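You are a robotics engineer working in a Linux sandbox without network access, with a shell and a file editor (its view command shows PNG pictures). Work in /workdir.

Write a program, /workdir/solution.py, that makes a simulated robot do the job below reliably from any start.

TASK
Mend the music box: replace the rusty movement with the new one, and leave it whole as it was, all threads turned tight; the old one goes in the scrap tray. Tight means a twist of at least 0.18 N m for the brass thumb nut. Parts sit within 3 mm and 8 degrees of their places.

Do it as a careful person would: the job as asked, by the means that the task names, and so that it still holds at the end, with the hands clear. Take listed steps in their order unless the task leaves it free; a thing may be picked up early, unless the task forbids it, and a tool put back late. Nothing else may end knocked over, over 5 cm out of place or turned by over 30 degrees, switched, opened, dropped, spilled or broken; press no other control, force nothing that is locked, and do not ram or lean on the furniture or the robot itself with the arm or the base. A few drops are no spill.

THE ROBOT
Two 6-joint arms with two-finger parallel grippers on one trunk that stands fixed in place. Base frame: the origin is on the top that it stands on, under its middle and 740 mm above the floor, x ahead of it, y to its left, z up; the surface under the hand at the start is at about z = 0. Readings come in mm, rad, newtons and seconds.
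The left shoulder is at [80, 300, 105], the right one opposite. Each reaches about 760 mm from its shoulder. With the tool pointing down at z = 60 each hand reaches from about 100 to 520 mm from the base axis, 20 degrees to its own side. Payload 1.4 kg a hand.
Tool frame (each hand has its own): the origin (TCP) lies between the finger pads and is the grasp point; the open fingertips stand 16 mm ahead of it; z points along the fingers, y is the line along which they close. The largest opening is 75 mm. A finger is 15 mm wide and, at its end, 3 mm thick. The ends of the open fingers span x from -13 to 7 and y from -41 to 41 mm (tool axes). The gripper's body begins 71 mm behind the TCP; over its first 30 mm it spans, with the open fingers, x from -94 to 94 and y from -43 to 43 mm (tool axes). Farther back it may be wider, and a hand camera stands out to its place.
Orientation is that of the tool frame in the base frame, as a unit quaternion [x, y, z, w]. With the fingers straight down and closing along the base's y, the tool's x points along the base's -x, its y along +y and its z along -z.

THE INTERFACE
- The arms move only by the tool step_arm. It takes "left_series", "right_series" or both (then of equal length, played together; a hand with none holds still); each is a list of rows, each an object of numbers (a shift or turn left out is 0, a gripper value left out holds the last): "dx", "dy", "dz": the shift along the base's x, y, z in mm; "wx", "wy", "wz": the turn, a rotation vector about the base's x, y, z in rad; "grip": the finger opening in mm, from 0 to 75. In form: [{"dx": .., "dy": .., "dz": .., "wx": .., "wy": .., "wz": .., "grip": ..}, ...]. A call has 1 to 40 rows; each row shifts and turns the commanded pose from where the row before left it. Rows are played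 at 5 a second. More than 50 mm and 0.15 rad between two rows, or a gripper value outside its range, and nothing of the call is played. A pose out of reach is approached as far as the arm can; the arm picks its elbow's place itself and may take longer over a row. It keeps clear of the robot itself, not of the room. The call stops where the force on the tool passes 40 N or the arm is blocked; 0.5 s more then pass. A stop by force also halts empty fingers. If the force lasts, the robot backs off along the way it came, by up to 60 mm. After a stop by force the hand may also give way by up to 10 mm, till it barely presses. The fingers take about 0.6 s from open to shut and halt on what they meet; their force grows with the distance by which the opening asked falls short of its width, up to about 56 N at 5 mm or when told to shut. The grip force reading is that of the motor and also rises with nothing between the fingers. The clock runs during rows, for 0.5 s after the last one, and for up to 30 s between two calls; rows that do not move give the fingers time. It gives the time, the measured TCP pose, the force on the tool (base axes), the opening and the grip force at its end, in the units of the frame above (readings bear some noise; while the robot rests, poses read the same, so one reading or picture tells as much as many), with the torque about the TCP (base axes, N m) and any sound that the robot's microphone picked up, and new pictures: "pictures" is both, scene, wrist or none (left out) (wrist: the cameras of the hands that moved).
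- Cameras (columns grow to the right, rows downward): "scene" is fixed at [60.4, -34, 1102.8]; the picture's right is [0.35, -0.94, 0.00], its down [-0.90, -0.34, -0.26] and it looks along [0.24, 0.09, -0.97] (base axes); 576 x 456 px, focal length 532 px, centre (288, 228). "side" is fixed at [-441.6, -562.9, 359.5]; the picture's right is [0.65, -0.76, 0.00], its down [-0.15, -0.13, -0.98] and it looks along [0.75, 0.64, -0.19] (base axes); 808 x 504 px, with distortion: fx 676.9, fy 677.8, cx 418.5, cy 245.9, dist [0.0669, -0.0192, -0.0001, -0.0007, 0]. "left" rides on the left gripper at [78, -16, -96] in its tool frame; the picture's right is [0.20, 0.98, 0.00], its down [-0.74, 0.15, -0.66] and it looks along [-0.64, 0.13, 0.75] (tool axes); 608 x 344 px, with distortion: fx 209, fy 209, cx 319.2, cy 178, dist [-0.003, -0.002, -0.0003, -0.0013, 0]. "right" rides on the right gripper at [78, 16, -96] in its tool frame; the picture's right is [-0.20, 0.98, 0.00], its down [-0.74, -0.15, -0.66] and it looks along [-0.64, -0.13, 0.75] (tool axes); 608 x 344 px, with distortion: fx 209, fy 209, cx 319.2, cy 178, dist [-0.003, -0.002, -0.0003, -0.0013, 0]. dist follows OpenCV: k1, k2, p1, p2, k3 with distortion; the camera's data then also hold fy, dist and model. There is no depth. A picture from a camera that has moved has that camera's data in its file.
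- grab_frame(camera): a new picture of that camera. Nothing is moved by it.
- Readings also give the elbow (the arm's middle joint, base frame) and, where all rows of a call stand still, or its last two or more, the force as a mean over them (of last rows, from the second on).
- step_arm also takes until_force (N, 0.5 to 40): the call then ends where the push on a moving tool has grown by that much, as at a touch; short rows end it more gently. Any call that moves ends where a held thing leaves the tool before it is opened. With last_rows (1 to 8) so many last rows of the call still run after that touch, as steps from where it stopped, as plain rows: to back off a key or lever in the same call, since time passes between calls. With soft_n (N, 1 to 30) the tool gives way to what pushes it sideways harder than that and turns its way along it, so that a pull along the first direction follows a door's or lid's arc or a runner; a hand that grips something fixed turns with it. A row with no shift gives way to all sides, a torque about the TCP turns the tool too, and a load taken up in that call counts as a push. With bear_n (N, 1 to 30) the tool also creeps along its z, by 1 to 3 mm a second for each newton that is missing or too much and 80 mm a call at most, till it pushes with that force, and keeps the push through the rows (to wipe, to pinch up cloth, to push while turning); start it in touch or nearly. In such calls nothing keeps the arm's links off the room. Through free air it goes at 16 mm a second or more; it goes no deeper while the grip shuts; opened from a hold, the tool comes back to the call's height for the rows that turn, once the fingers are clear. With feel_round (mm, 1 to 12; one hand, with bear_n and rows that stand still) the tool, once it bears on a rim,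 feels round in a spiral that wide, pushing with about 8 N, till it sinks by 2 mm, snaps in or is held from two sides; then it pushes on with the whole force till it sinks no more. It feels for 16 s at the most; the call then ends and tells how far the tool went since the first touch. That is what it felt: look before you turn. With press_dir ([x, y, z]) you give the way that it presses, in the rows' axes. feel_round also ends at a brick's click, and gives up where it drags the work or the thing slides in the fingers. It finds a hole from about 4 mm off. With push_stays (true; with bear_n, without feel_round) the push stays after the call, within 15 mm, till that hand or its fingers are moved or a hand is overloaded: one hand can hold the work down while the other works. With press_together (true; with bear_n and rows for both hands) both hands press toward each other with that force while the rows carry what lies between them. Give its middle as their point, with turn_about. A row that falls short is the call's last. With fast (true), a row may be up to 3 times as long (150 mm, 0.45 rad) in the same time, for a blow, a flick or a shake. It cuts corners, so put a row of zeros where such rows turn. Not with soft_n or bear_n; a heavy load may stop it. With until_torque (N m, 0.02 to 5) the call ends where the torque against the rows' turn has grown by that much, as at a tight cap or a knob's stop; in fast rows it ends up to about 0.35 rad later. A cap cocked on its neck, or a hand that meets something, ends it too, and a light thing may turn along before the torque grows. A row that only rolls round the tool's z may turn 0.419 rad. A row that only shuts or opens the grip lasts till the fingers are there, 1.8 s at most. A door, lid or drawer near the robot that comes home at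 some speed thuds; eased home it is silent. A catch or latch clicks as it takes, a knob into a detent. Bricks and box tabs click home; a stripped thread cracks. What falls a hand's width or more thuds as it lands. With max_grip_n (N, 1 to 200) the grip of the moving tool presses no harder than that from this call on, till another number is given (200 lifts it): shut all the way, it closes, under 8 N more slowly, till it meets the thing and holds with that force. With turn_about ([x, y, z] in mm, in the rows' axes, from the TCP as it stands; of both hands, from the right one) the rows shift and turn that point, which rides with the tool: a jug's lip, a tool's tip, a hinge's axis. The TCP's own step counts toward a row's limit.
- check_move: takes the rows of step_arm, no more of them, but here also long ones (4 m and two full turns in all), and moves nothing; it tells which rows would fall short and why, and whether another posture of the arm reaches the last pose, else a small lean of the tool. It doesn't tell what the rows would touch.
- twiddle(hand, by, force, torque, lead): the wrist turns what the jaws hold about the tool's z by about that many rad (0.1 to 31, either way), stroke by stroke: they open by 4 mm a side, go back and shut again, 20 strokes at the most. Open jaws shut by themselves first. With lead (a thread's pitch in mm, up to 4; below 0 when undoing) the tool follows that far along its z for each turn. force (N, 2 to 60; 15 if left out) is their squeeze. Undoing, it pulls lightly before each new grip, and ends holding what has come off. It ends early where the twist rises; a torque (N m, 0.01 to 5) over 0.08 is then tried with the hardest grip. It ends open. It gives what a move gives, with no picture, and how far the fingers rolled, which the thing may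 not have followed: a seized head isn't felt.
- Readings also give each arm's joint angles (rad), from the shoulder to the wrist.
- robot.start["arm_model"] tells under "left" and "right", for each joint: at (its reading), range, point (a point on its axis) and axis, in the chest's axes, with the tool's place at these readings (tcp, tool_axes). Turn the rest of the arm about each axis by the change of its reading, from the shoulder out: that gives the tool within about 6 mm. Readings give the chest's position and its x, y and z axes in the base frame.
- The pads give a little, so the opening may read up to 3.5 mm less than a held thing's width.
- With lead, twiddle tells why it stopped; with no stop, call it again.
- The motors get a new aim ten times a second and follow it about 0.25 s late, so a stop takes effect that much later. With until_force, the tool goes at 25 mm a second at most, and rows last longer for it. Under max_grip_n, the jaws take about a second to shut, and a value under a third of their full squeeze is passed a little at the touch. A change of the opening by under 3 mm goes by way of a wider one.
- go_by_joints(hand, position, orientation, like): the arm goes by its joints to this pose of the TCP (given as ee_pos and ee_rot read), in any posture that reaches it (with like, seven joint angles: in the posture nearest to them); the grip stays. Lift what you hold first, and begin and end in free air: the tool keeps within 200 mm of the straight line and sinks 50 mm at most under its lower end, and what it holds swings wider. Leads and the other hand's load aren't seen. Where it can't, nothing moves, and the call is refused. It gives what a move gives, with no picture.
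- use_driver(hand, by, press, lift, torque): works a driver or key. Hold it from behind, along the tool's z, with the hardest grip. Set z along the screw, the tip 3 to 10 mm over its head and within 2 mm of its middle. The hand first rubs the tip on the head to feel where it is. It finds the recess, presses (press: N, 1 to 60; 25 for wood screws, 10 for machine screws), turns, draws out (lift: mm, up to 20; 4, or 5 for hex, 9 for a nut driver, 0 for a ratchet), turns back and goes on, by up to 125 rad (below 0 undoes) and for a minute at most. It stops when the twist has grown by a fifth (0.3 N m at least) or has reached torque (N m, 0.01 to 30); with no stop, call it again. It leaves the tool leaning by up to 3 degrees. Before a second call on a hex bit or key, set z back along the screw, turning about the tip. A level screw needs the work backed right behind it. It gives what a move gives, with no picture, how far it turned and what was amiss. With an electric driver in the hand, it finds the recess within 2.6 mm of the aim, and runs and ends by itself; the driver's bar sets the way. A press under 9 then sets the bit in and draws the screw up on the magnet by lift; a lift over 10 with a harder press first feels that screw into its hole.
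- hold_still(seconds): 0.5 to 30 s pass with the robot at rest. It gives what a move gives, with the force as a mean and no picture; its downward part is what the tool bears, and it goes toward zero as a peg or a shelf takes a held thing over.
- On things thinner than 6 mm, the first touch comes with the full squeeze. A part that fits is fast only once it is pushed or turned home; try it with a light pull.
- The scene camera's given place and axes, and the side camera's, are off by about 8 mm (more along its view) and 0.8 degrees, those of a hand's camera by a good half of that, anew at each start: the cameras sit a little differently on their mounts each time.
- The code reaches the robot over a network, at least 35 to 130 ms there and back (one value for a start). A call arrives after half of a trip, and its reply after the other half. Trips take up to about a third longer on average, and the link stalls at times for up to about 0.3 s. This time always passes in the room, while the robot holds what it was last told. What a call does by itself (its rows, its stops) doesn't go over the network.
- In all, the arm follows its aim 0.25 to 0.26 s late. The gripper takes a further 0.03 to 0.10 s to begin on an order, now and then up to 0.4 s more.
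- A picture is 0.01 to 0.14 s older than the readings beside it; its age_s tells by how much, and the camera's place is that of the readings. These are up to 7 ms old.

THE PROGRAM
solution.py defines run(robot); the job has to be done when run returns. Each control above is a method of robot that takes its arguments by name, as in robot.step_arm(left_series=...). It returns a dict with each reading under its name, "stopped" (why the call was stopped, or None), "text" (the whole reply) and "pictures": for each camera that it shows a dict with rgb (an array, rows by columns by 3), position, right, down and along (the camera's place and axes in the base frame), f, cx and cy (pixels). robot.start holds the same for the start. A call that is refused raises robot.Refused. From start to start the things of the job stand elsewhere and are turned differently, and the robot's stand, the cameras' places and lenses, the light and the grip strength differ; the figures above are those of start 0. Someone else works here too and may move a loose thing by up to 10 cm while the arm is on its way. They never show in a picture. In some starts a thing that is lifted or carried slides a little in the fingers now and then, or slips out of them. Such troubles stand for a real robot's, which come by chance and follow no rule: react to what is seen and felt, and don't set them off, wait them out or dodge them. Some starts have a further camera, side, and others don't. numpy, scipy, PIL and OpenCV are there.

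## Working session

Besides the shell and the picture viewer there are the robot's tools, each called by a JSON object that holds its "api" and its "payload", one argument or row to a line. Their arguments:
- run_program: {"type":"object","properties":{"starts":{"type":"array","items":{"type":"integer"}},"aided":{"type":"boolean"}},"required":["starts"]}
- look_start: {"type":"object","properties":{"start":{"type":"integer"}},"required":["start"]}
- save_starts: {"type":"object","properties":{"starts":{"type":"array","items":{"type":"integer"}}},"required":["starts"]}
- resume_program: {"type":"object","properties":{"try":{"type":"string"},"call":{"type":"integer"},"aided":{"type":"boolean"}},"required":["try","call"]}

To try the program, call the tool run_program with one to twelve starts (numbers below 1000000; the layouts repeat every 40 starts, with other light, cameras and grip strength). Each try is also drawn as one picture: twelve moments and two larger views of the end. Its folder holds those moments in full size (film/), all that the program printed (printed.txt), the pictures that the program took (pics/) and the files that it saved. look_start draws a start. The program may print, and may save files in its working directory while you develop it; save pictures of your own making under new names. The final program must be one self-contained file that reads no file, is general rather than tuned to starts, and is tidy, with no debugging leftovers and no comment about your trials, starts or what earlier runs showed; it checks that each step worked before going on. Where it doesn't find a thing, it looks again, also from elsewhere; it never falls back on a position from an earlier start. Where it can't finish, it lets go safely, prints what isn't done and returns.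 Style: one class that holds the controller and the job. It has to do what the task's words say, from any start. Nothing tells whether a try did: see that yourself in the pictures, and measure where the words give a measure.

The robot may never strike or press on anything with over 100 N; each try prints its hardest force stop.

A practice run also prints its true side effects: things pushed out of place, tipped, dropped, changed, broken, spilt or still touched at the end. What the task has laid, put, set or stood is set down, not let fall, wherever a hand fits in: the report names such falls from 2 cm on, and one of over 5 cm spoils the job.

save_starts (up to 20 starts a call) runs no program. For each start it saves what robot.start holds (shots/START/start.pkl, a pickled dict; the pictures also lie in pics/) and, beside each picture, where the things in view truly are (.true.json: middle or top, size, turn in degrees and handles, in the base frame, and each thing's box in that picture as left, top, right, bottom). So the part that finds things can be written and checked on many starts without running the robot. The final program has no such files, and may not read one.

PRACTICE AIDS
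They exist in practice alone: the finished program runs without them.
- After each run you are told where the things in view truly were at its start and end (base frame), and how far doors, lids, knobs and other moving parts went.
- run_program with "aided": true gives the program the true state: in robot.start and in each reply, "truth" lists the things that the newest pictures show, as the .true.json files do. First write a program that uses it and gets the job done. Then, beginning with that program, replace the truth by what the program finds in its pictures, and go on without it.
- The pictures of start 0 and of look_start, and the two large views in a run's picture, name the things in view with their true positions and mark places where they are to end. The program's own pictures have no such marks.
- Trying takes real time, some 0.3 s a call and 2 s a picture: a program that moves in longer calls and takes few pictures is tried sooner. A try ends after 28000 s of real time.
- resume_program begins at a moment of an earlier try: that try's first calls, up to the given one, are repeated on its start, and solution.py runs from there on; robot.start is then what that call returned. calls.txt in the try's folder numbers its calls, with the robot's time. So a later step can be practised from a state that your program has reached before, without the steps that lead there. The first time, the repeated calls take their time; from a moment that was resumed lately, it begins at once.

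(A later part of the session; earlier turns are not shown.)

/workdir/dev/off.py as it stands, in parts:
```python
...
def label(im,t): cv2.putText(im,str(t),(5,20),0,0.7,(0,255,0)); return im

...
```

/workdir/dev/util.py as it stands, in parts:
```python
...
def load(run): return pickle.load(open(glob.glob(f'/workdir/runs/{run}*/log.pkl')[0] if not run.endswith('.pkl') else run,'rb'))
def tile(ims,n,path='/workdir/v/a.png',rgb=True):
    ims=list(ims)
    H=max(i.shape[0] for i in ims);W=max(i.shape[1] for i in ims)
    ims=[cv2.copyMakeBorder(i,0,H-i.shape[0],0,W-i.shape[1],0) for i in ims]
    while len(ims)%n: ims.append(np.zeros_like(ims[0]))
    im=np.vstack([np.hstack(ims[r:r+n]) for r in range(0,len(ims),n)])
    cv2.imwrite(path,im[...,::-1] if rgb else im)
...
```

```bash
cd /workdir; cat dev/ctl.py; cat dev/exlib.py
```

```text
class Mender:
    BACK_OFF = np.array([0.007, -0.013, -0.015, 0.012, 0.008, 0.012])

    def __init__(self, robot):
        self.robot = robot
        self.now = robot.start
        self.arms = {hand: arm_of(robot.start, hand) for hand in HANDS}
        self.joints = {hand: self.read_joints(hand) for hand in HANDS}
        self.aim = {hand: self.read_pose(hand) for hand in HANDS}
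        self.sag = {hand: np.zeros(6) for hand in HANDS}
        self.drag = {hand: np.array([0.005, 0.007, 0.009, 0.005, 0.004, 0.005]) for hand in HANDS}
        self.mount = {}
        self.slots = {hand: dict(zero=slice(n, n + 6), play=slice(n + 6, n + 12), mount=slice(n + 12, n + 18))
                      for hand, n in zip(HANDS, (3, 21))}
        self.state = np.zeros(39)
        self.cov = np.diag(np.square([25, 25, 0.05] + 2 * ([0.035] * 6 + [PLAY] * 6 + [3, 3, 6] + [0.008] * 3)))
        self.on_box = list(SEATS)
        self.loose = {}
        self.held = {}
        self.furniture = {}

    # ------------------------------------------------------------ readings and where the hands truly are

    def read_pose(self, hand):
        return pose(self.now[hand + "_ee_pos"], Rotation.from_quat(self.now[hand + "_ee_rot"]).as_matrix())

    def read_joints(self, hand):
        read = np.array(self.now[hand + "_joint angles"])[JOINTS]
        finer = joints_for(self.arms[hand], self.read_pose(hand), read)
        return read if finer is None else finer

    def opening(self, hand):
        return float(self.now[hand + "_grip_width"])

    def take(self, reply):
        """Takes over the readings of a reply; what is known of the joints' play fades as they move."""
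        self.now = reply
        for hand in HANDS:
            joints, play = self.read_joints(hand), self.slots[hand]["play"]
            keep = np.ones(len(self.state))
            keep[play] = np.exp(-np.abs(joints - self.joints[hand]) / 0.3)
            self.state *= keep
            self.cov = self.cov * np.outer(keep, keep) + np.diag((1 - keep ** 2) * PLAY ** 2)
            self.joints[hand] = joints
        return reply

    def offset(self, hand, state=None):
        state = self.state if state is None else state
        return state[self.slots[hand]["zero"]] + state[self.slots[hand]["play"]]

    def tool(self, hand, state=None):
        return forward(self.arms[hand], self.joints[hand] + self.offset(hand, state))[0]

    def eye(self, hand, state=None):
        """The hand camera's pose in the tool's frame."""
        return self.mount[hand] @ nudge((self.state if state is None else state)[self.slots[hand]["mount"]])

    def camera(self, hand, state=None):
        return self.tool(hand, state) @ self.eye(hand, state)

    def box(self, state=None):
        x, y, yaw = (self.state if state is None else state)[:3]
        return upright((x, y, 0), yaw)

    def learn(self, predict, measured, cov):
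        """A Kalman step on a measured pose, which predict gives as a function of the state."""
        before = self.state.copy()
        for _ in range(2):
            base = inv(predict(self.state))
            change = np.array([step_of(base @ predict(self.state + step)) for step in np.eye(len(before)) * 1e-4]).T * 1e4
            gain = self.cov @ change.T @ np.linalg.inv(change @ self.cov @ change.T + cov)
            self.state = before + gain @ (step_of(base @ measured) + change @ (self.state - before))
        self.cov = self.cov - gain @ change @ self.cov
        self.cov = (self.cov + self.cov.T) / 2

    # ------------------------------------------------------------ moving

    def play(self, hand, path, grip=None, rest=0, free=False, **options):
        """Commands a path of joint angles, ahead of it by the joints' sag and drag, which free moves teach."""
        arm, size = self.arms[hand], 3 if options.get("fast") else 1
        way, last, aim, rows = np.zeros(6), self.joints[hand], self.aim[hand], []
        for joints in path:
            way, last = np.clip(way + (joints - last) / 0.003, -1, 1), joints
            ahead = joints + self.sag[hand] + self.drag[hand] * way
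            before, aim = aim, forward(arm, np.clip(ahead, *(arm["range"] + (0.005, -0.005)).T))[0]
            rows += rows_between(before, aim, size)
        rows += [dict(dx=0.0) for _ in range(rest)]
        if grip is not None:
            rows[0]["grip"] = float(grip)
        for n in range(0, len(rows), 40):
            reply = self.take(self.robot.step_arm(**{hand + "_series": rows[n:n + 40]}, **options))
            if reply["stopped"] or "out of reach" in reply["text"]:
                self.aim[hand] = self.read_pose(hand)
                return False
        self.aim[hand] = aim
        if free:
            miss = np.clip(last - self.joints[hand], -0.02, 0.02) * (np.abs(way) > 0.99)
            self.sag[hand] = self.sag[hand] + 0.6 * miss
            self.drag[hand] = np.clip(self.drag[hand] + 0.12 * miss * way, 0.002, 0.03)
        return True

    def jaws(self, hand, opening, force=None):
        """Works the fingers with the command back on the arm, so that the hand doesn't creep meanwhile."""
        options = {} if force is None else dict(max_grip_n=force)
        before, self.aim[hand] = self.aim[hand], forward(self.arms[hand], self.joints[hand] + self.sag[hand])[0]
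        rows = rows_between(before, self.aim[hand]) + [dict(grip=float(opening))]
        self.take(self.robot.step_arm(**{hand + "_series": rows}, **options))
        return self.opening(hand)

    def reach(self, hand, goal, lean=0.0, margin=0.03, near=None):
        """Motor angles for a true tool pose; the fingers may lean outward by so much where the wrist needs it."""
        arm = self.arms[hand]
        axis = turn(UP * bearing(arm, goal[:3, 3])) @ [0, -1, 0]
        for angle in np.arange(0, lean + 0.01, 0.06):
            joints = joints_for(arm, pose(goal[:3, 3], turn(axis * angle) @ goal[:3, :3]), near)
            if joints is not None and slack(arm, joints - self.offset(hand)) > margin:
                return joints - self.offset(hand)
        return None

    def between(self, hand, a, b, pace=30.0):
        """Joint angles from a to b, one set for each row."""
        moved = inv(forward(self.arms[hand], a)[0]) @ forward(self.arms[hand], b)[0]
        n = int(max(np.linalg.norm(moved[:3, 3]) / pace, np.abs(b - a).max() * 280 / pace)) + 1
        return list(np.linspace(a, b, n + 1)[1:])

    def line(self, hand, a, b, pace, lean=0.0):
        """Joint angles along a straight line between two true poses; None where one can't be reached."""
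        shift, swing = b[:3, 3] - a[:3, 3], turn_of(b @ inv(a))
        n = int(max(np.linalg.norm(shift), np.linalg.norm(swing) * 200) / pace) + 1
        path = [self.reach(hand, pose(a[:3, 3] + shift * s, turn(swing * s) @ a[:3, :3]), lean, 0.02)
                for s in np.arange(1, n + 1) / n]
        return None if any(joints is None for joints in path) else path

    def slide(self, hand, goal, pace=8.0, lean=0.0, **options):
        """Moves straight to a true pose."""
        path = self.line(hand, self.tool(hand), goal, pace, lean)
        if path is None:
            raise RuntimeError("a straight move is out of reach")
        return self.play(hand, path, **options)

    def settle(self, hand, goal, within=0.6, tries=4):
        """Brings the tool onto a true pose, each time from the same side, so that friction acts alike."""
        back = self.BACK_OFF * [1, 1, 1, 1, self.arms[hand]["side"], 1]
        for _ in range(tries):
            want = self.reach(hand, goal, margin=0.0)
            if want is None:
                raise RuntimeError("a pose is out of reach")
            self.play(hand, [want + back * s for s in (1, 1, 0.6, 0.3, 0.1, 0)], rest=1, free=True)
            miss = step_of(inv(goal) @ self.tool(hand))
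            if np.linalg.norm(miss[:2]) < within and abs(miss[2]) < 2 * within and np.linalg.norm(miss[3:]) < within / 80:
                break
        return miss

    def obstacles(self, skip=()):
        things = {"pole": (np.eye(4), (-55, -55, 0), (55, 55, 600))}
        things.update({hand + " base": (pose(arm["points"][0] * (1, 1, 0)), (-45, -45, 0), (45, 45, 130))
                       for hand, arm in self.arms.items()})
        things.update(self.furniture)
        things["board"] = (self.box(), (-60, -115, 0), (60, 115, 23))
        things["case"] = (self.box(), (-33, -80, 0), (33, 80, 76))
        things["spindle"] = (self.box(), (-12, -12, 0), (12, 12, 131 if "cone" in self.on_box else 97))
        for name, frame in self.loose.items():
            things[name] = (frame, *self.bounds(name))
        return [thing for name, thing in things.items() if name not in skip]

    def bounds(self, name):
        corners = SHAPES[name.split()[-1]]["ends"].reshape(-1, 3)
        return corners.min(0), corners.max(0)

    def cloud(self, hand, opening=None):
        """Points over the hand and what it holds."""
        points = hand_points(self.opening(hand) if opening is None else opening)
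        if hand in self.held:
            name, grasp = self.held[hand]
            ends = SHAPES[name.split()[-1]]["ends"]
            own = np.vstack([ends[:, 0] + (ends[:, 1] - ends[:, 0]) * s for s in np.arange(0, 1, 0.125)])
            points = np.vstack([points, apply(grasp, np.unique(np.round(own / 4) * 4, axis=0))])
        return points

    def room(self, hand, path, points, obstacles):
        frames = np.array([forward(self.arms[hand], joints + self.offset(hand))[0] for joints in path])
        return gap(points @ frames[:, :3, :3].transpose(0, 2, 1) + frames[:, None, :3, 3], obstacles)

    def travel(self, hand, goal, grip=None, lean=0.0):
        """Goes up, across and down to a true pose, no higher than is needed to clear everything."""
        arm, here = self.arms[hand], self.tool(hand)
        points, obstacles = self.cloud(hand, max(self.opening(hand), grip or 0)), self.obstacles()
        end = self.reach(hand, goal, lean, 0.02)
        if end is None:
            raise RuntimeError("a pose is out of reach")
        best = None
        for height in np.arange(max(here[2, 3], goal[2, 3]), 260, 15):
            tops = [raised(frame, height - frame[2, 3]) for frame in (here, goal)]
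            a, b = (self.reach(hand, top, 0.7, 0.02) for top in tops)
            if a is None or b is None:
                break
            tucked = np.r_[(a[0] + b[0]) / 2, -0.25, 1.75, 1.45, 1.57, (a[5] + b[5]) / 2]
            for cost, across in ((0, self.between(hand, a, b)),
                                 (3, self.between(hand, a, tucked) + self.between(hand, tucked, b))):
                room = min(self.room(hand, [a] + across, points, obstacles), 15) - cost - height / 100
                if best is None or room > best[0]:
                    best = (room, tops, across)
            if best[0] > 14.9 - height / 100:
                break
        if best is None:
            raise RuntimeError("no way to a pose")
        _, tops, across = best
        up = self.line(hand, here, tops[0], 25, 0.7) if tops[0][2, 3] > here[2, 3] + 1 else []
        down = self.line(hand, tops[1], goal, 20, 0.7) if tops[1][2, 3] > goal[2, 3] + 1 else []
        path = up + up[-1:] + across + across[-1:] * bool(down) + down
        return self.play(hand, path, grip=grip, rest=1, free=True)

    # ------------------------------------------------------------ seeing

    def picture(self, camera):
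        reply = self.robot.grab_frame(camera=camera)
        return view_of(reply["pictures"][camera])

    def calibrate_fingers(self, hand):
        """Finds where the hand's camera sits, from the fingers' outline at several openings."""
        views = []
        for opening in (20, 50, 75):
            self.jaws(hand, opening)
            views.append((self.picture(hand), self.opening(hand)))
        self.mount[hand] = inv(self.read_pose(hand)) @ views[-1][0]["frame"]
        back = inv(self.mount[hand])
        sights = [(view, shape([(apply(back, a), apply(back, b), paint) for a, b, paint in finger_solids(opening, "finger")]),
                   np.eye(4), [(shape([palm_solid(opening)]), back)]) for view, opening in views]
        across = np.arange(-10.5, 11, 1.5)
        frames = np.array([pose((x, y, z)) for x in across for y in across for z in range(-20, 21, 2)])
        score = sum(search(view, outline(view, body, np.eye(4), others, 6), frames) for view, body, _, others in sights)
        frame, cov, merit = fit(sights, frames[score.argmax()], [30, 30, 30, 0.02, 0.02, 0.02], prior=np.eye(4))
        self.learn(lambda state: inv(nudge(state[self.slots[hand]["mount"]])), frame, cov)
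        return merit

    def box_shape(self, without=()):
        solids = BOARD + CASE
        for name in self.on_box:
            if name not in without:
                solids = solids + [(np.add(a, SEATS[name]), np.add(b, SEATS[name]), paint)
                                   for a, b, paint in SOLIDS[name.split()[-1]]]
        return shape(solids)

    def scenery(self, hand, skip=()):
        """What a hand's camera should see, as (shape, pose in the camera)."""
        back, opening = inv(self.camera(hand)), self.opening(hand)
        things = [(shape(finger_solids(opening, "mask") + [palm_solid(opening)]), inv(self.eye(hand)))]
        if "box" not in skip:
            things.append((self.box_shape(skip), back @ self.box()))
        things += [(SHAPES[name.split()[-1]], back @ frame) for name, frame in self.loose.items() if name not in skip]
        if hand in self.held and self.held[hand][0] not in skip:
            name, grasp = self.held[hand]
            things.append((SHAPES[name.split()[-1]], inv(self.eye(hand)) @ grasp))
        return things

    def sight_box(self, hand, view, sweep=0):
        """Fits the box in a hand camera's picture and learns from it where the hand is; gives the fit's merit."""
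        body, others = self.box_shape(), self.scenery(hand, ["box"])
        guess = start = inv(self.camera(hand)) @ self.box()
        if sweep:
            tilts = np.arange(-sweep, sweep + 1, 2.5) / view["focal"][0]
            turns = Rotation.from_rotvec([(a, b, c) for a in tilts for b in tilts for c in (-0.06, 0, 0.06)])
            frames = np.array([pose(axes=axes) for axes in turns.as_matrix()]) @ guess
            start = frames[search(view, outline(view, body, guess, others, 7, 1), frames).argmax()]
        frame, cov, merit = fit([(view, body, np.eye(4), others)], start, [20, 20, 20, 0.1, 0.1, 0.1],
                                (8, 6, 4, 3, 2, 2) if sweep else (5, 3, 2, 2))
        if merit > 0.2:
            play = self.slots[hand]["play"]
            self.cov[play, play] += np.eye(6) * (PLAY / 2) ** 2
            self.learn(lambda state: inv(self.camera(hand, state)) @ self.box(state), frame, cov)
        return merit
class X:
    def __init__(s,robot,m,h): s.r=robot; s.m=m; s.h=h; s.say=robot.say
    def look(s,tag,sweep=0,box=True,names=()):
        m,h=s.m,s.h
        r=s.r.grab_frame(camera=h); v=view_of(r['pictures'][h]); before=m.tool(h); q=m.sight_box(h,v,sweep) if box else 0
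        s.say('look',tag,'merit %.2f'%q,'moved',step_of(inv(before)@m.tool(h))*[1,1,1,57,57,57],'box',m.state[:3],'tool in box',apply(inv(m.box()),m.tool(h)[:3,3]))
        s.truth=r.get('truth',[])
        if names: s.say('truth',[(t['name'],t.get('centre'),t['yaw'],t.get('tilt'),t.get('foot_top_z')) for t in s.truth if any(n in t['name'] for n in names)])
        s.r.snap(m,tag)
    def at(s,p): return apply(s.m.box(),p)
    def miss(s,goal): s.say('miss',step_of(inv(goal)@s.m.tool(s.h))*[1,1,1,57,57,57],'sag',s.m.sag[s.h]*1000,'drag',s.m.drag[s.h]*1000)
    def settle(s,goal,**k): s.m.settle(s.h,goal,**k); s.miss(goal)
    def arcpath(s,c,y0,y1,rise=0,step=0.3):
        n=int(abs(y1-y0)/step)+1
        return [s.m.reach(s.h,pointing(c+UP*rise*t,y0+(y1-y0)*t),margin=0.0) for t in np.arange(1,n+1)/n]
    def pick(s,name,seat,p,yaw,opening,force,lift,hover=25):
        m,h=s.m,s.h; goal=pointing(p,yaw)
        m.travel(h,raised(goal,hover),grip=opening); s.miss(raised(goal,hover)); s.look(name+' above')
        m.slide(h,goal,5,rest=1,free=True); s.miss(goal); s.look(name+' around')
        s.say('grip',m.jaws(h,0,force)); s.look(name+' gripped')
        m.held[h]=(name,inv(m.tool(h))@seat)
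        if name in m.on_box: m.on_box.remove(name)
        m.loose.pop(name,None)
        g=raised(m.tool(h),lift); m.slide(h,g,6); s.miss(g); s.look(name+' lifted')
    def put(s,spot,opening,yaw=None,floor=0):
        m,h=s.m,s.h; name,grasp=m.held[h]
        tool=pointing(list(spot)+[0],bearing(m.arms[h],spot) if yaw is None else yaw); goal=raised(tool,floor-(tool@grasp)[2,3])
        m.travel(h,raised(goal,10)); s.miss(raised(goal,10)); s.look(name+' over table',box=False)
        for d in (2,-1,-4):
            m.slide(h,raised(goal,d),3); s.say('height',(m.tool(h)@grasp)[2,3])
        f=m.tool(h)@grasp; m.jaws(h,opening); m.loose[name]=upright((f[0,3],f[1,3],floor),heading(f)); del m.held[h]
        m.slide(h,raised(m.tool(h),25)); s.look(name+' put',box=False)
```

```bash
cd /workdir; cat /tmp/mv.py; echo ------; cat /tmp/case.py; echo -----; cat /tmp/small.py; echo ----; cat dev/off.py; cat dev/tr.sh; cat dev/util.py
```

```text
exec(open('/workdir/dev/off.py').read())
G=dict(px=26,py=22,pz=3,sx=-12,bx=-12.5,br=12,bz=14,cr=5.5,cz=41,sr=3,sz=71,tr=2,d0=1.5,d1=24,dy=13,dz=9,dr=5.5,k0=2.5,k1=24.5,ky0=-20,ky1=-8,kz=9,t0=3.5,t1=23,ty=7,tz=8.5,s0=7.5,s1=19.5,sy=-14,ssr=2.6,ssz=10.5,g0=-22,g1=-4.5,gy0=13,gy1=20,gz=12)
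def mov(g,kind):
    P=dict(new=('metal','brass','metal','metal','screw','dark'),rusty=('rust',)*5+('dark',))[kind]
    a,b,_=turned(g['dr'],g['dr'],g['d0'],g['d1'],'brass',g['dy'],g['dz'],16)
    return shape([block(-g['px'],g['px'],-g['py'],g['py'],0,g['pz'],P[0]),turned(g['br'],g['br'],g['pz'],g['bz'],P[1],g['bx']),turned(g['cr'],g['cr'],g['bz'],g['cz'],P[1],g['sx'],0,16),
      turned(g['sr'],g['sr'],g['cz'],g['sz'],P[2],g['sx'],0,12),turned(g['sr'],g['tr'],g['sz'],74,P[2],g['sx'],0,12),(a[:,[2,0,1]],b[:,[2,0,1]],P[1]),
      block(g['k0'],g['k1'],g['ky0'],g['ky1'],g['pz'],g['kz'],P[3]),block(g['t0'],g['t1'],g['ky1'],g['ty'],g['pz'],g['tz'],P[3]),
      turned(g['ssr'],g['ssr'],g['kz'],g['ssz'],P[4],g['s0'],g['sy'],12),turned(g['ssr'],g['ssr'],g['kz'],g['ssz'],P[4],g['s1'],g['sy'],12),block(g['g0'],g['g1'],g['gy0'],g['gy1'],g['pz'],g['gz'],P[5])])
items=[]
for n,tag,m,v,h,_ in sights_of('012',lambda t:t in('new','rusty','rusty movement put')):
    oth=m.scenery(h,['box','new movement','rusty movement'])[:1]
    if tag=='new': W=upright((116,144,0),np.radians(163))@upright((-7.5,0,0),0.02); kind='new'
    elif 'rusty movement' in m.loose: W=m.loose['rusty movement']; kind='rusty'
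    else: continue
    fr=inv(m.camera(h))@W
    if kind=='rusty': fr,sc=cam_search(v,mov(G,kind),fr,oth,px=15,step=1.5)
    fr,cov,q=fit([(v,mov(G,kind),np.eye(4),oth)],fr,[3,3,3,.02,.02,.05]); print(n,q,step_of(inv(W)@m.camera(h)@fr))
    items.append(dict(view=v,frame=fr,oth=oth,arg=kind,prior=fr,spread=(3,3,3,.02,.02,.05)))
g=bundle(items,mov,G,[k for k in G if k not in('px','py')],iters=8,gsd=1.5)
ims=[]
for I in items[:9]:
    im=draw(I['view'],mov(g,I['arg']),I['frame'],I['oth'],k=5); c=(pixels(I['view'],apply(I['frame'],(0,0,30)))*5).astype(int)
    im=cv2.copyMakeBorder(im,300,300,300,300,0); ims.append(im[c[1]+60:c[1]+540,c[0]+40:c[0]+560])
tile(ims,3)
------
exec(open('/workdir/dev/off.py').read())
G=dict(ox=0,oy=0,px=38.4,py=84.6,pz=21,wx=31.8,wy=79.3,wz=54,ix=27,iy=58,cy=-12.5,ax=22.6,ay=26.6,az=22,bx=26.5,by=30,bz=31,tx=27,ty=31,sy=67,sr=2.5,sz=71,tr=1.3)
def case(g,arg=None):
    s=[block(-g['px'],g['px'],-g['py'],g['py'],14,g['pz'],'case'),block(-g['wx'],g['wx'],-g['wy'],g['wy'],g['pz'],22,'case')]
    for k in (-1,1):
        s+=[block(k*g['ix'],k*g['wx'],-g['wy'],g['wy'],22,g['wz'],'case'),block(-g['ix'],g['ix'],k*g['iy'],k*g['wy'],22,g['wz'],'case')]
        s+=[turned(g['sr'],g['sr'],54,g['sz'],'screw',0,k*g['sy'],10),turned(g['sr'],g['tr'],g['sz'],73,'screw',0,k*g['sy'],10)]
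        c=g['cy']
        s+=[(block(k*g['ax'],k*27.2,c-g['ty'],c+g['ty'],g['az'],0,'rail')[0],block(k*g['bx'],k*27.2,c-g['ty'],c+g['ty'],0,g['bz'],'rail')[1],'rail')]
        s+=[(block(-27,27,c+k*g['ay'],c+k*g['ty'],g['az'],0,'rail')[0],block(-27,27,c+k*g['by'],c+k*g['ty'],0,g['bz'],'rail')[1],'rail')]
    return shape(BOARD+[(np.add(a,(g['ox'],g['oy'],0)),np.add(b,(g['ox'],g['oy'],0)),p) for a,b,p in s])
PLAIN=PLAIN+('rail',)
items=[]
for n,tag,m,v,h,_ in sights_of('012',lambda t:t in('empty',)):
    oth=m.scenery(h,['box'])[:1]; fr=inv(m.camera(h))@m.box()
    items.append(dict(view=v,frame=fr,oth=oth,arg=None,prior=fr,spread=(3,3,3,.02,.02,.05)))
g=bundle(items,case,G,[k for k in G if k not in('tx','az')],iters=8,gsd=1.5)
ims=[]
for I in items[:8:2]:
    im=draw(I['view'],case(g),I['frame'],I['oth'],k=4); ims.append(im[0:720,760:1720])
tile(ims,2)
-----
exec(open('/workdir/dev/off.py').read())
import __main__
C5=calls_by_n('005'); S5=pickle.load(open('/workdir/runs/005_start38/snaps.pkl','rb'))
def fing(op,eye): return [(shape(finger_solids(op,'mask')+[palm_solid(op)]),inv(eye))]
ims=[]
def show(items,build,g,cz,k=7):
    for I in items:
        im=draw(I['view'],build(g,None),I['frame'],I['oth'],k=k); c=(pixels(I['view'],apply(I['frame'],(0,0,cz)))*k).astype(int)
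        im=cv2.copyMakeBorder(im,300,300,300,300,0); ims.append(im[c[1]+40:c[1]+560,c[0]+0:c[0]+600])
def old(name,tags):
    out=[]
    for s in S5:
        if s['tag'] in tags:
            v=view_of(C5[s['n']][2]['pictures']['left'])
            fr=inv(s['eye'])@s['held']['left'][1] if 'left' in s['held'] else inv(s['camera'])@s['loose'][name] if name in s['loose'] else inv(s['camera'])@s['box']@pose(SEATS[name])
            out.append(dict(view=v,frame=fr,oth=fing(s['opening'],s['eye']),arg=None,prior=fr,spread=(2,2,1,.01,.01,.01)))
    return out
def pre(items,build,g,px=14):
    for I in items:
        b=build(g,None); W=I['frame']; m=outline(I['view'],b,W,I['oth'],2)
        fr=np.array([W@pose((x,y,0)) for x in np.arange(-px,px,.7) for y in np.arange(-px,px,.7)])
        I['frame']=I['prior']=fr[search(I['view'],m,fr,1.0).argmax()]
def dish(g,a): return shape([turned(g['r'],g['r'],g['z0'],g['z1'],'metal',sides=32),turned(g['r'],g['r2'],g['z1'],12,'metal',sides=32),turned(g['h'],g['h'],12,12.05,'metal',sides=16),turned(g['o'],g['o'],12.05,12.1,'metal',sides=12)])
G=dict(r=27,z0=3.4,z1=11,r2=26,h=12,o=3.8)
it=old('dish',('dish around','dish lifted','dish over table','dish put')); pre(it,dish,G); g=bundle(it,dish,G,list(G),gsd=1.5,verbose=False); show(it[:3]+it[4:],dish,g,8,5)
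def cone(g,a): return shape([turned(g['r0'],g['r'],0,g['z'],'pink'),turned(g['r'],g['r2'],g['z'],g['z2'],'pink'),turned(g['r2'],g['r3'],g['z2'],55,'pink')])
G=dict(r0=12,r=12,z=10,r2=3.3,z2=52,r3=2)
it=old('cone',('cone around','cone lifted','cone over table','cone put')); pre(it,cone,G); g=bundle(it,cone,G,list(G),gsd=1.5,verbose=False); show(it[2:4],cone,g,30,5)
def nut(g,a): return shape([turned(g['c'],g['c'],0,g['z0'],'brass',sides=12),turned(g['r'],g['r'],g['z0'],g['z1'],'brass'),turned(g['r'],g['r2'],g['z1'],14.2,'brass'),turned(g['o'],g['o'],14.2,14.25,'dark',sides=12)])
G=dict(c=7,z0=4.6,r=12.7,z1=13,r2=11.7,o=3)
it=[]
for n,tag,m,v,h,_ in sights_of('010',lambda t:t in('nut lifted','right nut over table','right nut put','nut around','nut above')):
    fr=inv(m.eye(h))@m.held[h][1] if h in m.held else inv(m.camera(h))@(m.loose['right nut'] if 'right nut' in m.loose else m.box()@pose(SEATS['right nut']))
    it.append(dict(view=v,frame=fr,oth=m.scenery(h,['box','right nut','left nut'])[:1],arg=None,prior=fr,spread=(2,2,1,.01,.01,.01)))
pre(it,nut,G,6); g=bundle(it,nut,G,list(G),gsd=1.5,verbose=False); show(it[1:2]+it[4:6],nut,g,8,9)
def cover(g,a): return shape([block(-g['x'],g['x'],-g['y'],g['y'],0,8,'cover')]+[turned(r,r,8,8.05,'dark',0,y,16) for r,y in ((g['s'],g['sy']),(g['s'],-g['sy']),(g['c'],0))])
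G=dict(x=29.1,y=79.2,s=3.5,sy=67,c=7); it=[]
for n,tag,m,v,h,_ in sights_of('011',lambda t:t in('cover lifted','cover over table','cover put')):
    fr=inv(m.eye(h))@m.held[h][1] if h in m.held else inv(m.camera(h))@m.loose['cover']
    it.append(dict(view=v,frame=fr,oth=m.scenery(h,['box','cover'])[:1],arg=None,prior=fr,spread=(2,2,1,.01,.01,.02)))
pre(it,cover,G,6); g=bundle(it,cover,G,list(G),gsd=1.5,verbose=False); show(it,cover,g,8,2)
for I in it: print(step_of(inv(I['prior'])@I['frame']))
tile(ims,4)
----
import sys, os; sys.path.insert(0,'/workdir/dev')
for f in ('vis','model','ctl','harness'): exec(open('/workdir/dev/%s.py'%f).read())
from util import tile, zoom
def rgb_of(C,n):
    return list(C[n][2]['pictures'].values())[0]['rgb']
def label(im,t): cv2.putText(im,str(t),(5,20),0,0.7,(0,255,0)); return im

_g=open('/workdir/dev/geo.py').read(); exec(_g[_g.index('def draw('):])
def sights_of(run,pred):
    C=calls_by_n(run); out=[]
    for n,tag,d in read_snaps(run):
        if pred(tag) and C.get(n) and C[n][0]=='grab_frame':
            h=C[n][1]['camera']; out.append((n,tag,revive(d),view_of(C[n][2]['pictures'][h]),h,C[n][2].get('truth')))
    return out
def rect(view,cam,frame,z,half,k=7):
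    xs=np.arange(-half[0],half[0],1/k); ys=np.arange(half[1],-half[1],-1/k)
    X,Y=np.meshgrid(xs,ys); P=np.stack([X,Y,np.full_like(X,z)],-1)
    uv=pixels(view,apply(inv(cam)@frame,P)); im=cv2.remap(view['rgb'],uv.astype(np.float32),None,cv2.INTER_CUBIC)
    im=(255*(np.clip(im,0,255)/255)**0.7).astype(np.uint8)
    for g in range(-100,101,10):
        u=int((g+half[0])*k); v=int((half[1]-g)*k)
        cv2.putText(im,str(g),(u-8,12),0,0.35,(0,255,255)); cv2.putText(im,str(g),(0,v+4),0,0.35,(0,255,255))
        for g2 in range(-100,101,10): cv2.circle(im,(u,int((half[1]-g2)*k)),1,(0,255,255),-1)
    return im
#!/bin/bash
cat /workdir/runs/$1*/trace.txt | cut -c1-330 | grep -v "grab_frame" | sed "s/step_arm //; s/'left_series': /L/; s/'right_series': /R/; s/sag.*//; s/brass thumb //g; s/merit 0.00 moved.*tool in/ in/" | awk '/^ /{sub(/^ +/," | "); printf "%s",$0; next}{printf "\n%s",$0}'; echo
import pickle, numpy as np, cv2, sys, glob, json
sys.path.insert(0,'/workdir/dev')
from base import *
def load(run): return pickle.load(open(glob.glob(f'/workdir/runs/{run}*/log.pkl')[0] if not run.endswith('.pkl') else run,'rb'))
def tile(ims,n,path='/workdir/v/a.png',rgb=True):
    ims=list(ims)
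    H=max(i.shape[0] for i in ims);W=max(i.shape[1] for i in ims)
    ims=[cv2.copyMakeBorder(i,0,H-i.shape[0],0,W-i.shape[1],0) for i in ims]
    while len(ims)%n: ims.append(np.zeros_like(ims[0]))
    im=np.vstack([np.hstack(ims[r:r+n]) for r in range(0,len(ims),n)])
    cv2.imwrite(path,im[...,::-1] if rgb else im)
def zoom(im,c,k,size,grid=0):
    w,h=size
    M=np.array([[k,0,w/2-k*c[0]],[0,k,h/2-k*c[1]]],float); o=cv2.warpAffine(np.ascontiguousarray(im),M,(w,h),flags=cv2.INTER_CUBIC)
    if grid:
        for u in range(0,900,grid):
            X_=int(round(k*u+M[0,2])); Y_=int(round(k*u+M[1,2]))
            if 0<=X_<w: cv2.line(o,(X_,0),(X_,8),(0,255,255)); cv2.putText(o,str(u),(X_+2,18),0,0.4,(0,255,255))
            if 0<=Y_<h: cv2.line(o,(0,Y_),(8,Y_),(0,255,255)); cv2.putText(o,str(u),(10,Y_+4),0,0.4,(0,255,255))
    return o
def proj(p,P):
    R=np.array([p['right'],p['down'],p['along']]); d=(np.atleast_2d(P)-p['position'])@R.T
    return np.c_[p['cx']+p['f']*d[:,0]/d[:,2],p['cy']+p['f']*d[:,1]/d[:,2]]
```

```bash
cd /workdir; cat dev/ex2.py dev/ex4.py dev/ex5.py dev/ex6.py dev/ex7.py dev/ex8.py; ls runs; ls shots/0 shots/0/pics; cat shots/0/pics/*scene.true.json | head -150
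```

```text
def truth(res,name):
    return [t for t in res['truth'] if t['name']==name]
def explore(robot):
    m=Mender(robot); say=robot.say; h='left'; arm=m.arms[h]; snaps=[]
    T={t['name']:t for t in robot.start['truth']}
    m.state[:2]=T['music box case']['centre'][:2]
    t=T['leaflet']; fr=upright(t['centre'][:2]+[0],np.radians(t['yaw']+90))@pose((-96.5,0,0),turn([0,0.468,0]))
    m.furniture['leaflet']=(fr,(0,-210,0),(200,210,297))
    t=T['scrap tray']; m.furniture['tray']=(upright(t['centre'][:2]+[0],np.radians(t['yaw'])),(-65,-55,0),(65,55,22))
    t=T['new movement']; m.loose['new movement']=upright(t['centre'][:2]+[t['foot_top_z'][0]],np.radians(t['yaw']))
    def look(tag,sweep=0,box=True):
        v=m.picture(h); before=m.tool(h); q=m.sight_box(h,v,sweep) if box else 0
        say('look',tag,'merit %.2f'%q,'moved',step_of(inv(before)@m.tool(h))*[1,1,1,57,57,57],'box',m.state[:3],'tool in box',apply(inv(m.box()),m.tool(h)[:3,3]))
        snaps.append(dict(n=robot.n,tag=tag,camera=m.camera(h),tool=m.tool(h),eye=m.eye(h),box=m.box(),opening=m.opening(h),on_box=list(m.on_box),held=dict(m.held),loose=dict(m.loose),h=h))
        pickle.dump(snaps,open('snaps.pkl','wb'))
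    def at(p): return apply(m.box(),p)
    def settle(goal,**k): say('settle',m.settle(h,goal,**k)*[1,1,1,57,57,57],'lead',m.lead[h]*1000)
    m.travel(h,pointing((230,400,160),0.5),lean=0.5)
    say('fingers',m.calibrate_fingers(h),m.state[15:21])
    az=bearing(arm,at((0,0,0)))
    for k,(sw,z,back) in enumerate(((0,175,30),(-1.0,170,20),(1.0,170,20))):
        p=at((0,0,z))-back*np.array([np.cos(az+sw),np.sin(az+sw),0])
        m.travel(h,pointing(p,az+sw),lean=0.5); look('cal',40 if k==0 else 15)
    say('zero',m.state[3:9]*57,'mount',m.state[15:21]*[1,1,1,57,57,57])
    def pick(name,p,yaw,opening,force,lift,hover=25):
        goal=pointing(p,yaw)
        m.travel(h,raised(goal,max(hover,150-p[2] if name=='cone' else 0)),grip=opening); look(name+' above')
        m.slide(h,raised(goal,8)); settle(raised(goal,5)); m.slide(h,goal,4); look(name+' around')
        say('grip',m.jaws(h,0,force)); look(name+' gripped')
        m.held[h]=(name,inv(m.tool(h))@m.box()@pose(SEATS[name])); m.on_box.remove(name)
        m.slide(h,raised(m.tool(h),lift),6); look(name+' lifted')
    def put(spot,opening,yaw=None):
        name,grasp=m.held[h]
        tool=pointing(list(spot)+[0],bearing(arm,spot) if yaw is None else yaw); goal=raised(tool,-(tool@grasp)[2,3])
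        m.travel(h,raised(goal,15)); look(name+' over table',box=False); settle(raised(goal,6),within=1.5)
        for _ in range(4):
            m.slide(h,raised(m.tool(h),-2.5),3); say('height',(m.tool(h)@grasp)[2,3])
        f=m.tool(h)@grasp; m.jaws(h,opening); m.loose[name]=upright((f[0,3],f[1,3],0),heading(f)); del m.held[h]
        m.slide(h,raised(m.tool(h),25)); look(name+' put',box=False)
        m.slide(h,raised(m.tool(h),35),15); look(name+' put',box=False)
    pick('cone',at((0,0,77+TIP)),az,50,15,35); put((200,450),50)
    pick('dish',at((0,0,66+TIP)),az,75,15,45); put((120,520),75)
    for sw in (-1.2,0,1.2):
        m.travel(h,pointing(at((0,0,125)),az+sw)); look('spindle')
    p=at((0,67,65+TIP)); goal=pointing(p,bearing(arm,p))
    m.travel(h,raised(goal,35),grip=42); look('nut above'); m.slide(h,raised(goal,8)); settle(raised(goal,3)); m.slide(h,goal,4); look('nut around')
    def arc(c,y0,y1,rise=0,step=0.13,**k):
        n=int(abs(y1-y0)/step)+1
        path=[m.reach(h,pointing(c+UP*rise*t,y0+(y1-y0)*t),margin=0.0)+m.lead[h]*0.5 for t in np.arange(1,n+1)/n]
        return m.play(h,path,**k)
    def nut():
        r=robot.grab_frame(camera=h); say('truth',[(t['name'],t['centre'],t['yaw'],t.get('foot_top_z')) for t in r['truth'] if 'nut' in t['name']])
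    say(robot.start['truth'])
    az=bearing(arm,p); A=1.5; rise=0
    nut()
    arc(p,az,az-A)
    for k in range(7):
        c=p+UP*rise
        settle(pointing(c,az-A),within=1.2,tries=2)
        m.jaws(h,0,30)
        if k==0:
            for j in range(6): arc(c,az-A+0.05*j,az-A+0.05*(j+1),rest=2)
            arc(c,az-A+0.3,az+A,0.5,rest=2)
        else: arc(c,az-A,az+A,0.5,rest=2)
        nut()
        z0=m.tool(h)[2,3]
        m.play(h,[m.reach(h,pointing(c+UP*8,az+A),margin=0.0)],rest=3); say('pull',m.tool(h)[2,3]-z0)
        if m.tool(h)[2,3]-z0>3: nut(); break
        m.play(h,[m.reach(h,pointing(c+UP*2,az+A),margin=0.0)],rest=1)
        m.jaws(h,42); rise+=0.5
        arc(p+UP*rise,az+A,az-A)
def run(robot):
    explore(Rec(robot,'005_start38',75))
def run(robot):
    robot=Rec(robot,n0=171); d=[s for s in read_snaps('007') if s[0]==171][0][2]; m=revive(d,robot); h='left'; x=X(robot,m,h); say=robot.say; arm=m.arms[h]
    p=x.at((0,67,65+TIP+2.7+6*0.43)); az=bearing(arm,p); A=1.7
    def tr(): x.look('nut',box=False,names=['nut'])
    m.slide(h,pointing(p,az+A)); tr()
    m.jaws(h,36); tr()
    m.play(h,x.arcpath(p,az+A,az),fast=True,rest=1,free=True); m.jaws(h,0); tr()
    y=az
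    for d in (0.1,0.1,0.2,0.4,-0.4,-0.4,-0.4,-0.4,-0.4,0.4,0.4):
        m.play(h,x.arcpath(p,y,y+d,step=0.13),rest=2); y+=d; x.miss(pointing(p,y)); tr()
def run(robot):
    robot=Rec(robot,n0=200); d=read_snaps('008')[-1]; m=revive(d[2],robot); h='left'; x=X(robot,m,h); say=robot.say; arm=m.arms[h]; say(d[0])
    p=x.at((0,67,65+TIP+5)); az=bearing(arm,p); A=1.75
    def tr(): x.look('nut',box=False,names=['nut'])
    m.jaws(h,36)
    y=wrap(heading(m.tool(h))+np.pi)
    for k in range(10):
        m.play(h,x.arcpath(p,y,az+A),fast=True,rest=1,free=True); x.miss(pointing(p,az+A)); m.jaws(h,0)
        ok=m.play(h,x.arcpath(p,az+A,az-A,-0.45),fast=True,until_torque=0.15); p=p-UP*0.45; y=az-A; x.miss(pointing(p,y))
        if k==9 or not ok: tr()
        m.jaws(h,36)
        if not ok: y=wrap(heading(m.tool(h))+np.pi); break
    m.play(h,x.arcpath(p,y,az+A),fast=True,rest=1,free=True); x.settle(pointing(p,az+A),within=1); m.jaws(h,0,200); y=az+A; tr()
    hard=0
    for k in range(45):
        step=0.04 if hard else 0.12
        m.play(h,x.arcpath(p,y,y-step,step=0.13),rest=2); y-=step; x.miss(pointing(p,y))
        if m.now['left_wrist_torque'][2]>0.15 or hard: hard+=1; tr()
        if hard>12 or y<az-A: break
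    m.jaws(h,40); tr()
def run(robot):
    robot=Rec(robot,n0=171); d=[s for s in read_snaps('007') if s[0]==171][0][2]; m=revive(d,robot); h='left'; x=X(robot,m,h); say=robot.say; arm=m.arms[h]
    def hold(name,tips):
        m.held[h]=(name,inv(m.tool(h))@upright(m.tool(h)[:3,3]-UP*(TIP+tips))); m.on_box.remove(name)
    hold('left nut',2.5); m.slide(h,raised(m.tool(h),20)); x.look('nut lifted',names=['nut']); x.put((205,365),45)
    p=x.at((0,-67,66+TIP)); az=bearing(arm,p); A=1.8
    m.travel(h,pointing(p+UP*40,az-A),grip=38); x.look('nut above'); p=x.at((0,-67,66+TIP)); m.slide(h,pointing(p,az-A),5,rest=1,free=True); x.miss(pointing(p,az-A)); x.look('nut around')
    total=2*np.pi*6+1.5; n=int(total/(2*A))+1; size=total/n; say('strokes',n,size)
    for k in range(n):
        m.jaws(h,0,30 if k==0 else None); rise=size/2/np.pi*0.8
        m.play(h,x.arcpath(p,az-A,az-A+size,rise+(2.5 if k==n-1 else 1)),fast=True); p=p+UP*rise; x.miss(pointing(p,az-A+size))
        if k==n-1: break
        m.jaws(h,36); m.play(h,x.arcpath(p,az-A+size,az-A),fast=True,rest=1,free=True)
    m.slide(h,raised(m.tool(h),8),4); x.look('nut up',box=False,names=['nut'])
    hold('right nut',4); m.slide(h,raised(m.tool(h),20)); x.look('nut lifted',names=['nut']); x.put((245,535),45)
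    for y in (-67,67):
        p=x.at((0,y,110)); az=bearing(arm,p)
        for sw in (-1.3,1.3): m.travel(h,pointing(p,az+sw),grip=75); x.look('stud')
    x.pick('cover',m.box()@pose(SEATS['cover']),x.at((0,0,55.5+TIP)),m.state[2]-np.pi/2,75,25,50,hover=45); x.look('cover',names=['cover'])
    x.put((95,620),75,yaw=np.pi); x.look('cover',box=False,names=['cover'])
    az=bearing(arm,x.at((0,0,0)))
    for sw,z,off in ((1.5,125,0),(0.7,125,0),(0,125,0),(-0.7,125,0),(-1.5,125,0),(-1.5,125,45),(-0.7,125,45),(0,125,45),(0.7,125,45),(1.5,125,45)):
        m.travel(h,pointing(x.at((0,-8,z))+off*np.array([np.cos(az+sw),np.sin(az+sw),0]),az+sw),lean=0.3); x.look('inside',names=['rusty'] if sw==0 else ())
def run(robot):
    robot=Rec(robot,n0=253); d=[s for s in read_snaps('010') if s[0]==253][0][2]; m=revive(d,robot); h='left'; x=X(robot,m,h); say=robot.say; arm=m.arms[h]
    x.pick('cover',m.box()@pose(SEATS['cover']),x.at((0,0,57+TIP)),m.state[2]-np.pi/2,75,25,50,hover=35); x.look('cover',names=['cover'])
    x.put((95,620),75,yaw=np.pi); x.look('cover',box=False,names=['cover'])
    az=bearing(arm,x.at((0,0,0)))
    for sw,z,off in ((1.5,125,0),(0.7,125,0),(0,125,0),(-0.7,125,0),(-1.5,125,0),(-1.5,125,45),(-0.7,125,45),(0,125,45),(0.7,125,45),(1.5,125,45)):
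        m.travel(h,pointing(x.at((0,-8,z))+off*np.array([np.cos(az+sw),np.sin(az+sw),0]),az+sw),lean=0.3); x.look('inside',names=['rusty'] if sw==0 else ())
def run(robot):
    robot=Rec(robot,n0=292); d=[s for s in read_snaps('011') if s[0]==292][0][2]; m=revive(d,robot); h='left'; x=X(robot,m,h); say=robot.say; arm=m.arms[h]
    az=bearing(arm,x.at((0,0,0)))
    x.pick('rusty movement',m.box()@upright((0,-12,22),-np.pi/2),x.at((0,0,48+TIP)),az-1.0,30,25,55,hover=55); x.look('rusty',names=['rusty'])
    x.put((345,-55),40,yaw=bearing(arm,(345,-55))-1.5,floor=4); x.look('rusty',box=False,names=['rusty'])
    m.slide(h,raised(m.tool(h),30),lean=0.4)
    for sw,z,off in ((-1.5,110,45),(-0.7,110,45),(0,110,45),(0.7,110,45),(1.5,110,45),(1.0,110,10),(0,110,10),(-1.0,110,10)):
        m.travel(h,pointing(x.at((0,-8,z))+off*np.array([np.cos(az+sw),np.sin(az+sw),0]),az+sw),lean=0.3,grip=75); x.look('empty')
    c=np.array([116,144,0.]); az=bearing(arm,c)
    for sw,z,off in ((-1.5,105,0),(-0.8,105,20),(0,105,30),(0.8,105,20),(1.5,105,0),(1.5,105,50),(0,105,65),(-1.5,105,50)):
        try: m.travel(h,pointing(c+UP*z+off*np.array([np.cos(az+sw),np.sin(az+sw),0]),az+sw),lean=0.3,grip=75); x.look('new',box=False)
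        except RuntimeError as e: say(e)
003_start1
004_start19
004_start2
004_start38
004_start7
005_start38
006_start38
007_start38
008_start38
009_start38
010_start38
011_start38
012_start38
shots/0:
pics
start.pkl

shots/0/pics:
000_left.json
000_left.png
000_left.true.json
000_right.json
000_right.png
000_right.true.json
000_scene.json
000_scene.png
000_scene.true.json
000_side.json
000_side.png
000_side.true.json
{"time_s": 0.0, "things": [{"name": "new movement", "centre": [175.0, 101.0, 40.0], "size": [52.0, 44.0, 74.0], "yaw": -65.0, "tilt": 6, "foot_top_z": [0.0, 80.0], "box": [240, 292, 267, 315]}, {"name": "pale wooden cover", "centre": [340.0, 180.0, 58.0], "size": [158.0, 58.0, 8.0], "yaw": -90.0, "tilt": 0, "foot_top_z": [54.0, 62.0], "box": [203, 184, 286, 236]}, {"name": "silver ring dish", "centre": [340.0, 180.0, 70.0], "size": [54.0, 54.0, 12.0], "yaw": -90.0, "tilt": 0, "foot_top_z": [63.0, 76.0], "box": [230, 194, 257, 221]}, {"name": "pink ring cone", "centre": [340.0, 180.0, 103.0], "size": [24.0, 24.0, 55.0], "yaw": -90.0, "tilt": 0, "foot_top_z": [76.0, 131.0], "box": [237, 197, 250, 212]}, {"name": "brass thumb nut", "centre": [340.0, 247.0, 69.0], "size": [26.0, 26.0, 14.0], "yaw": -90.0, "tilt": 0, "foot_top_z": [62.0, 76.0], "box": [207, 190, 220, 203]}, {"name": "brass thumb nut", "centre": [340.0, 113.0, 69.0], "size": [26.0, 26.0, 14.0], "yaw": -90.0, "tilt": 0, "foot_top_z": [62.0, 76.0], "box": [268, 212, 281, 225]}, {"name": "music scrap", "top": [321.0, -104.0, 4.0], "size": [124.0, 104.0], "yaw": -74.0}, {"name": "music box case", "centre": [340.0, 180.0, 44.0], "size": [170.0, 78.0, 59.0], "yaw": -90.0, "tilt": 0, "foot_top_z": [14.0, 73.0], "box": [202, 184, 290, 245]}, {"name": "leaflet", "centre": [591.0, 266.0, 133.0], "size": [420.0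, 193.0, 265.0], "yaw": -101.0, "tilt": 0, "foot_top_z": [0.0, 265.0], "box": [155, 0, 359, 184]}, {"name": "scrap tray", "centre": [321.0, -104.0, 11.0], "size": [130.0, 110.0, 22.0], "yaw": -74.0, "tilt": 0, "foot_top_z": [0.0, 22.0], "box": [338, 242, 404, 299]}, {"name": "blue parts mat", "centre": [152.0, 32.0, 2.0], "size": [100.0, 90.0, 5.0], "yaw": -120.0, "tilt": 0, "foot_top_z": [0.0, 5.0], "box": [248, 292, 312, 359]}]}
```

View /workdir/start0/pics/000_scene.png

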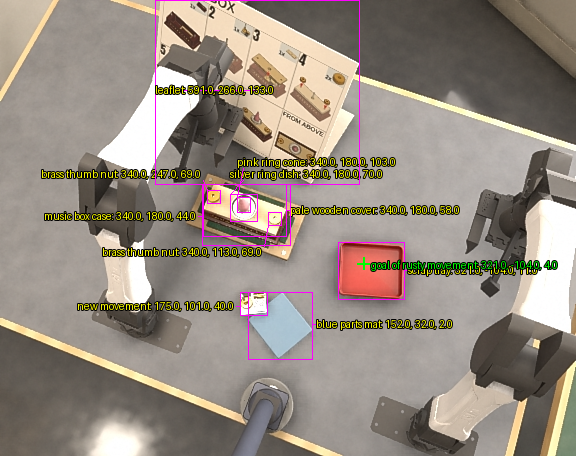

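```bash
cd /workdir; cat > /tmp/m.py <<'E'
exec(open('/workdir/dev/off.py').read())
import sys
a=int(sys.argv[1]); ims=[]
for s in range(a,a+12):
    st=pickle.load(open(f'/workdir/shots/{s}/start.pkl','rb')); ims.append(label(np.array(st['pictures']['scene']['rgb']).copy(),s))
tile(ims,4)
E
python3 /tmp/m.py 0; cp v/a.png v/b.png; python3 /tmp/m.py 12; head -50 alltruth.txt
```

```text
--- 0 ['side', 'scene', 'right', 'left']
    blue parts mat (152.0, 32.0, 2.0) [100.0, 90.0, 5.0] -120.0 0 [0.0, 5.0]
    brass thumb nut (340.0, 113.0, 69.0) [26.0, 26.0, 14.0] -90.0 0 [62.0, 76.0]
    brass thumb nut (340.0, 247.0, 69.0) [26.0, 26.0, 14.0] -90.0 0 [62.0, 76.0]
    leaflet (591.0, 266.0, 133.0) [420.0, 193.0, 265.0] -101.0 0 [0.0, 265.0]
    music box case (340.0, 180.0, 44.0) [170.0, 78.0, 59.0] -90.0 0 [14.0, 73.0]
    music scrap (321.0, -104.0, 4.0) [124.0, 104.0] -74.0 None None
    new movement (175.0, 101.0, 40.0) [52.0, 44.0, 74.0] -65.0 6 [0.0, 80.0]
    pale wooden cover (340.0, 180.0, 58.0) [158.0, 58.0, 8.0] -90.0 0 [54.0, 62.0]
    pink ring cone (340.0, 180.0, 103.0) [24.0, 24.0, 55.0] -90.0 0 [76.0, 131.0]
    scrap tray (321.0, -104.0, 11.0) [130.0, 110.0, 22.0] -74.0 0 [0.0, 22.0]
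    silver ring dish (340.0, 180.0, 70.0) [54.0, 54.0, 12.0] -90.0 0 [63.0, 76.0]
--- 1 ['side', 'scene', 'right', 'left']
    blue parts mat (240.0, -80.0, 3.0) [100.0, 90.0, 5.0] -90.0 0 [0.0, 5.0]
    brass thumb nut (290.0, 63.0, 69.0) [26.0, 26.0, 14.0] -90.0 0 [62.0, 76.0]
    brass thumb nut (290.0, 197.0, 69.0) [26.0, 26.0, 14.0] -90.0 0 [62.0, 76.0]
    leaflet (567.0, 155.0, 133.0) [420.0, 193.0, 265.0] -88.0 0 [0.0, 265.0]
    music box case (290.0, 130.0, 44.0) [170.0, 78.0, 59.0] -90.0 0 [14.0, 73.0]
    music scrap (357.0, -147.0, 4.0) [124.0, 104.0] -92.0 None None
    new movement (396.0, 172.0, 37.0) [52.0, 44.0, 74.0] 34.0 0 [0.0, 74.0]
    pale wooden cover (290.0, 130.0, 58.0) [158.0, 58.0, 8.0] -90.0 0 [54.0, 62.0]
    pink ring cone (290.0, 130.0, 103.0) [24.0, 24.0, 55.0] -90.0 0 [76.0, 131.0]
    scrap tray (357.0, -147.0, 11.0) [130.0, 110.0, 22.0] -92.0 0 [0.0, 22.0]
    silver ring dish (290.0, 130.0, 70.0) [54.0, 54.0, 12.0] -90.0 0 [63.0, 76.0]
--- 2 ['side', 'scene', 'right', 'left']
    blue parts mat (84.0, -165.0, 2.0) [100.0, 90.0, 5.0] -72.0 0 [0.0, 5.0]
    brass thumb nut (240.0, -37.0, 69.0) [26.0, 26.0, 14.0] -90.0 0 [62.0, 76.0]
    brass thumb nut (240.0, 97.0, 69.0) [26.0, 26.0, 14.0] -90.0 0 [62.0, 76.0]
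    leaflet (502.0, 27.0, 133.0) [420.0, 193.0, 265.0] -89.0 0 [0.0, 265.0]
    music box case (240.0, 30.0, 44.0) [170.0, 78.0, 59.0] -90.0 0 [14.0, 73.0]
    music scrap (268.0, -186.0, 4.0) [124.0, 104.0] -111.0 None None
    new movement (73.0, -122.0, 42.0) [52.0, 44.0, 74.0] -89.0 0 [5.0, 79.0]
    pale wooden cover (240.0, 30.0, 58.0) [158.0, 58.0, 8.0] -90.0 0 [54.0, 62.0]
    pink ring cone (240.0, 30.0, 103.0) [24.0, 24.0, 55.0] -90.0 0 [76.0, 131.0]
    scrap tray (268.0, -186.0, 11.0) [130.0, 110.0, 22.0] -111.0 0 [0.0, 22.0]
    silver ring dish (240.0, 30.0, 70.0) [54.0, 54.0, 12.0] -90.0 0 [63.0, 76.0]
--- 3 ['side', 'scene', 'right', 'left']
    blue parts mat (290.0, -130.0, 3.0) [100.0, 90.0, 5.0] -90.0 0 [0.0, 5.0]
    brass thumb nut (340.0, 13.0, 69.0) [26.0, 26.0, 14.0] -90.0 0 [62.0, 76.0]
    brass thumb nut (340.0, 147.0, 69.0) [26.0, 26.0, 14.0] -90.0 0 [62.0, 76.0]
    leaflet (631.0, 148.0, 133.0) [420.0, 193.0, 265.0] -91.0 0 [0.0, 265.0]
    music box case (340.0, 80.0, 44.0) [170.0, 78.0, 59.0] -90.0 0 [14.0, 73.0]
    music scrap (414.0, -133.0, 4.0) [124.0, 104.0] -90.0 None None
    new movement (180.0, -48.0, 37.0) [52.0, 44.0, 74.0] 19.0 0 [0.0, 74.0]
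    pale wooden cover (340.0, 80.0, 58.0) [158.0, 58.0, 8.0] -90.0 0 [54.0, 62.0]
    pink ring cone (340.0, 80.0, 103.0) [24.0, 24.0, 55.0] -90.0 0 [76.0, 131.0]
    scrap tray (414.0, -133.0, 11.0) [130.0, 110.0, 22.0] -90.0 0 [0.0, 22.0]
    silver ring dish (340.0, 80.0, 70.0) [54.0, 54.0, 12.0] -90.0 0 [63.0, 76.0]
--- 4 ['side', 'scene', 'right', 'left']
    blue parts mat (290.0, -180.0, 3.0) [100.0, 90.0, 5.0] -90.0 0 [0.0, 5.0]
```

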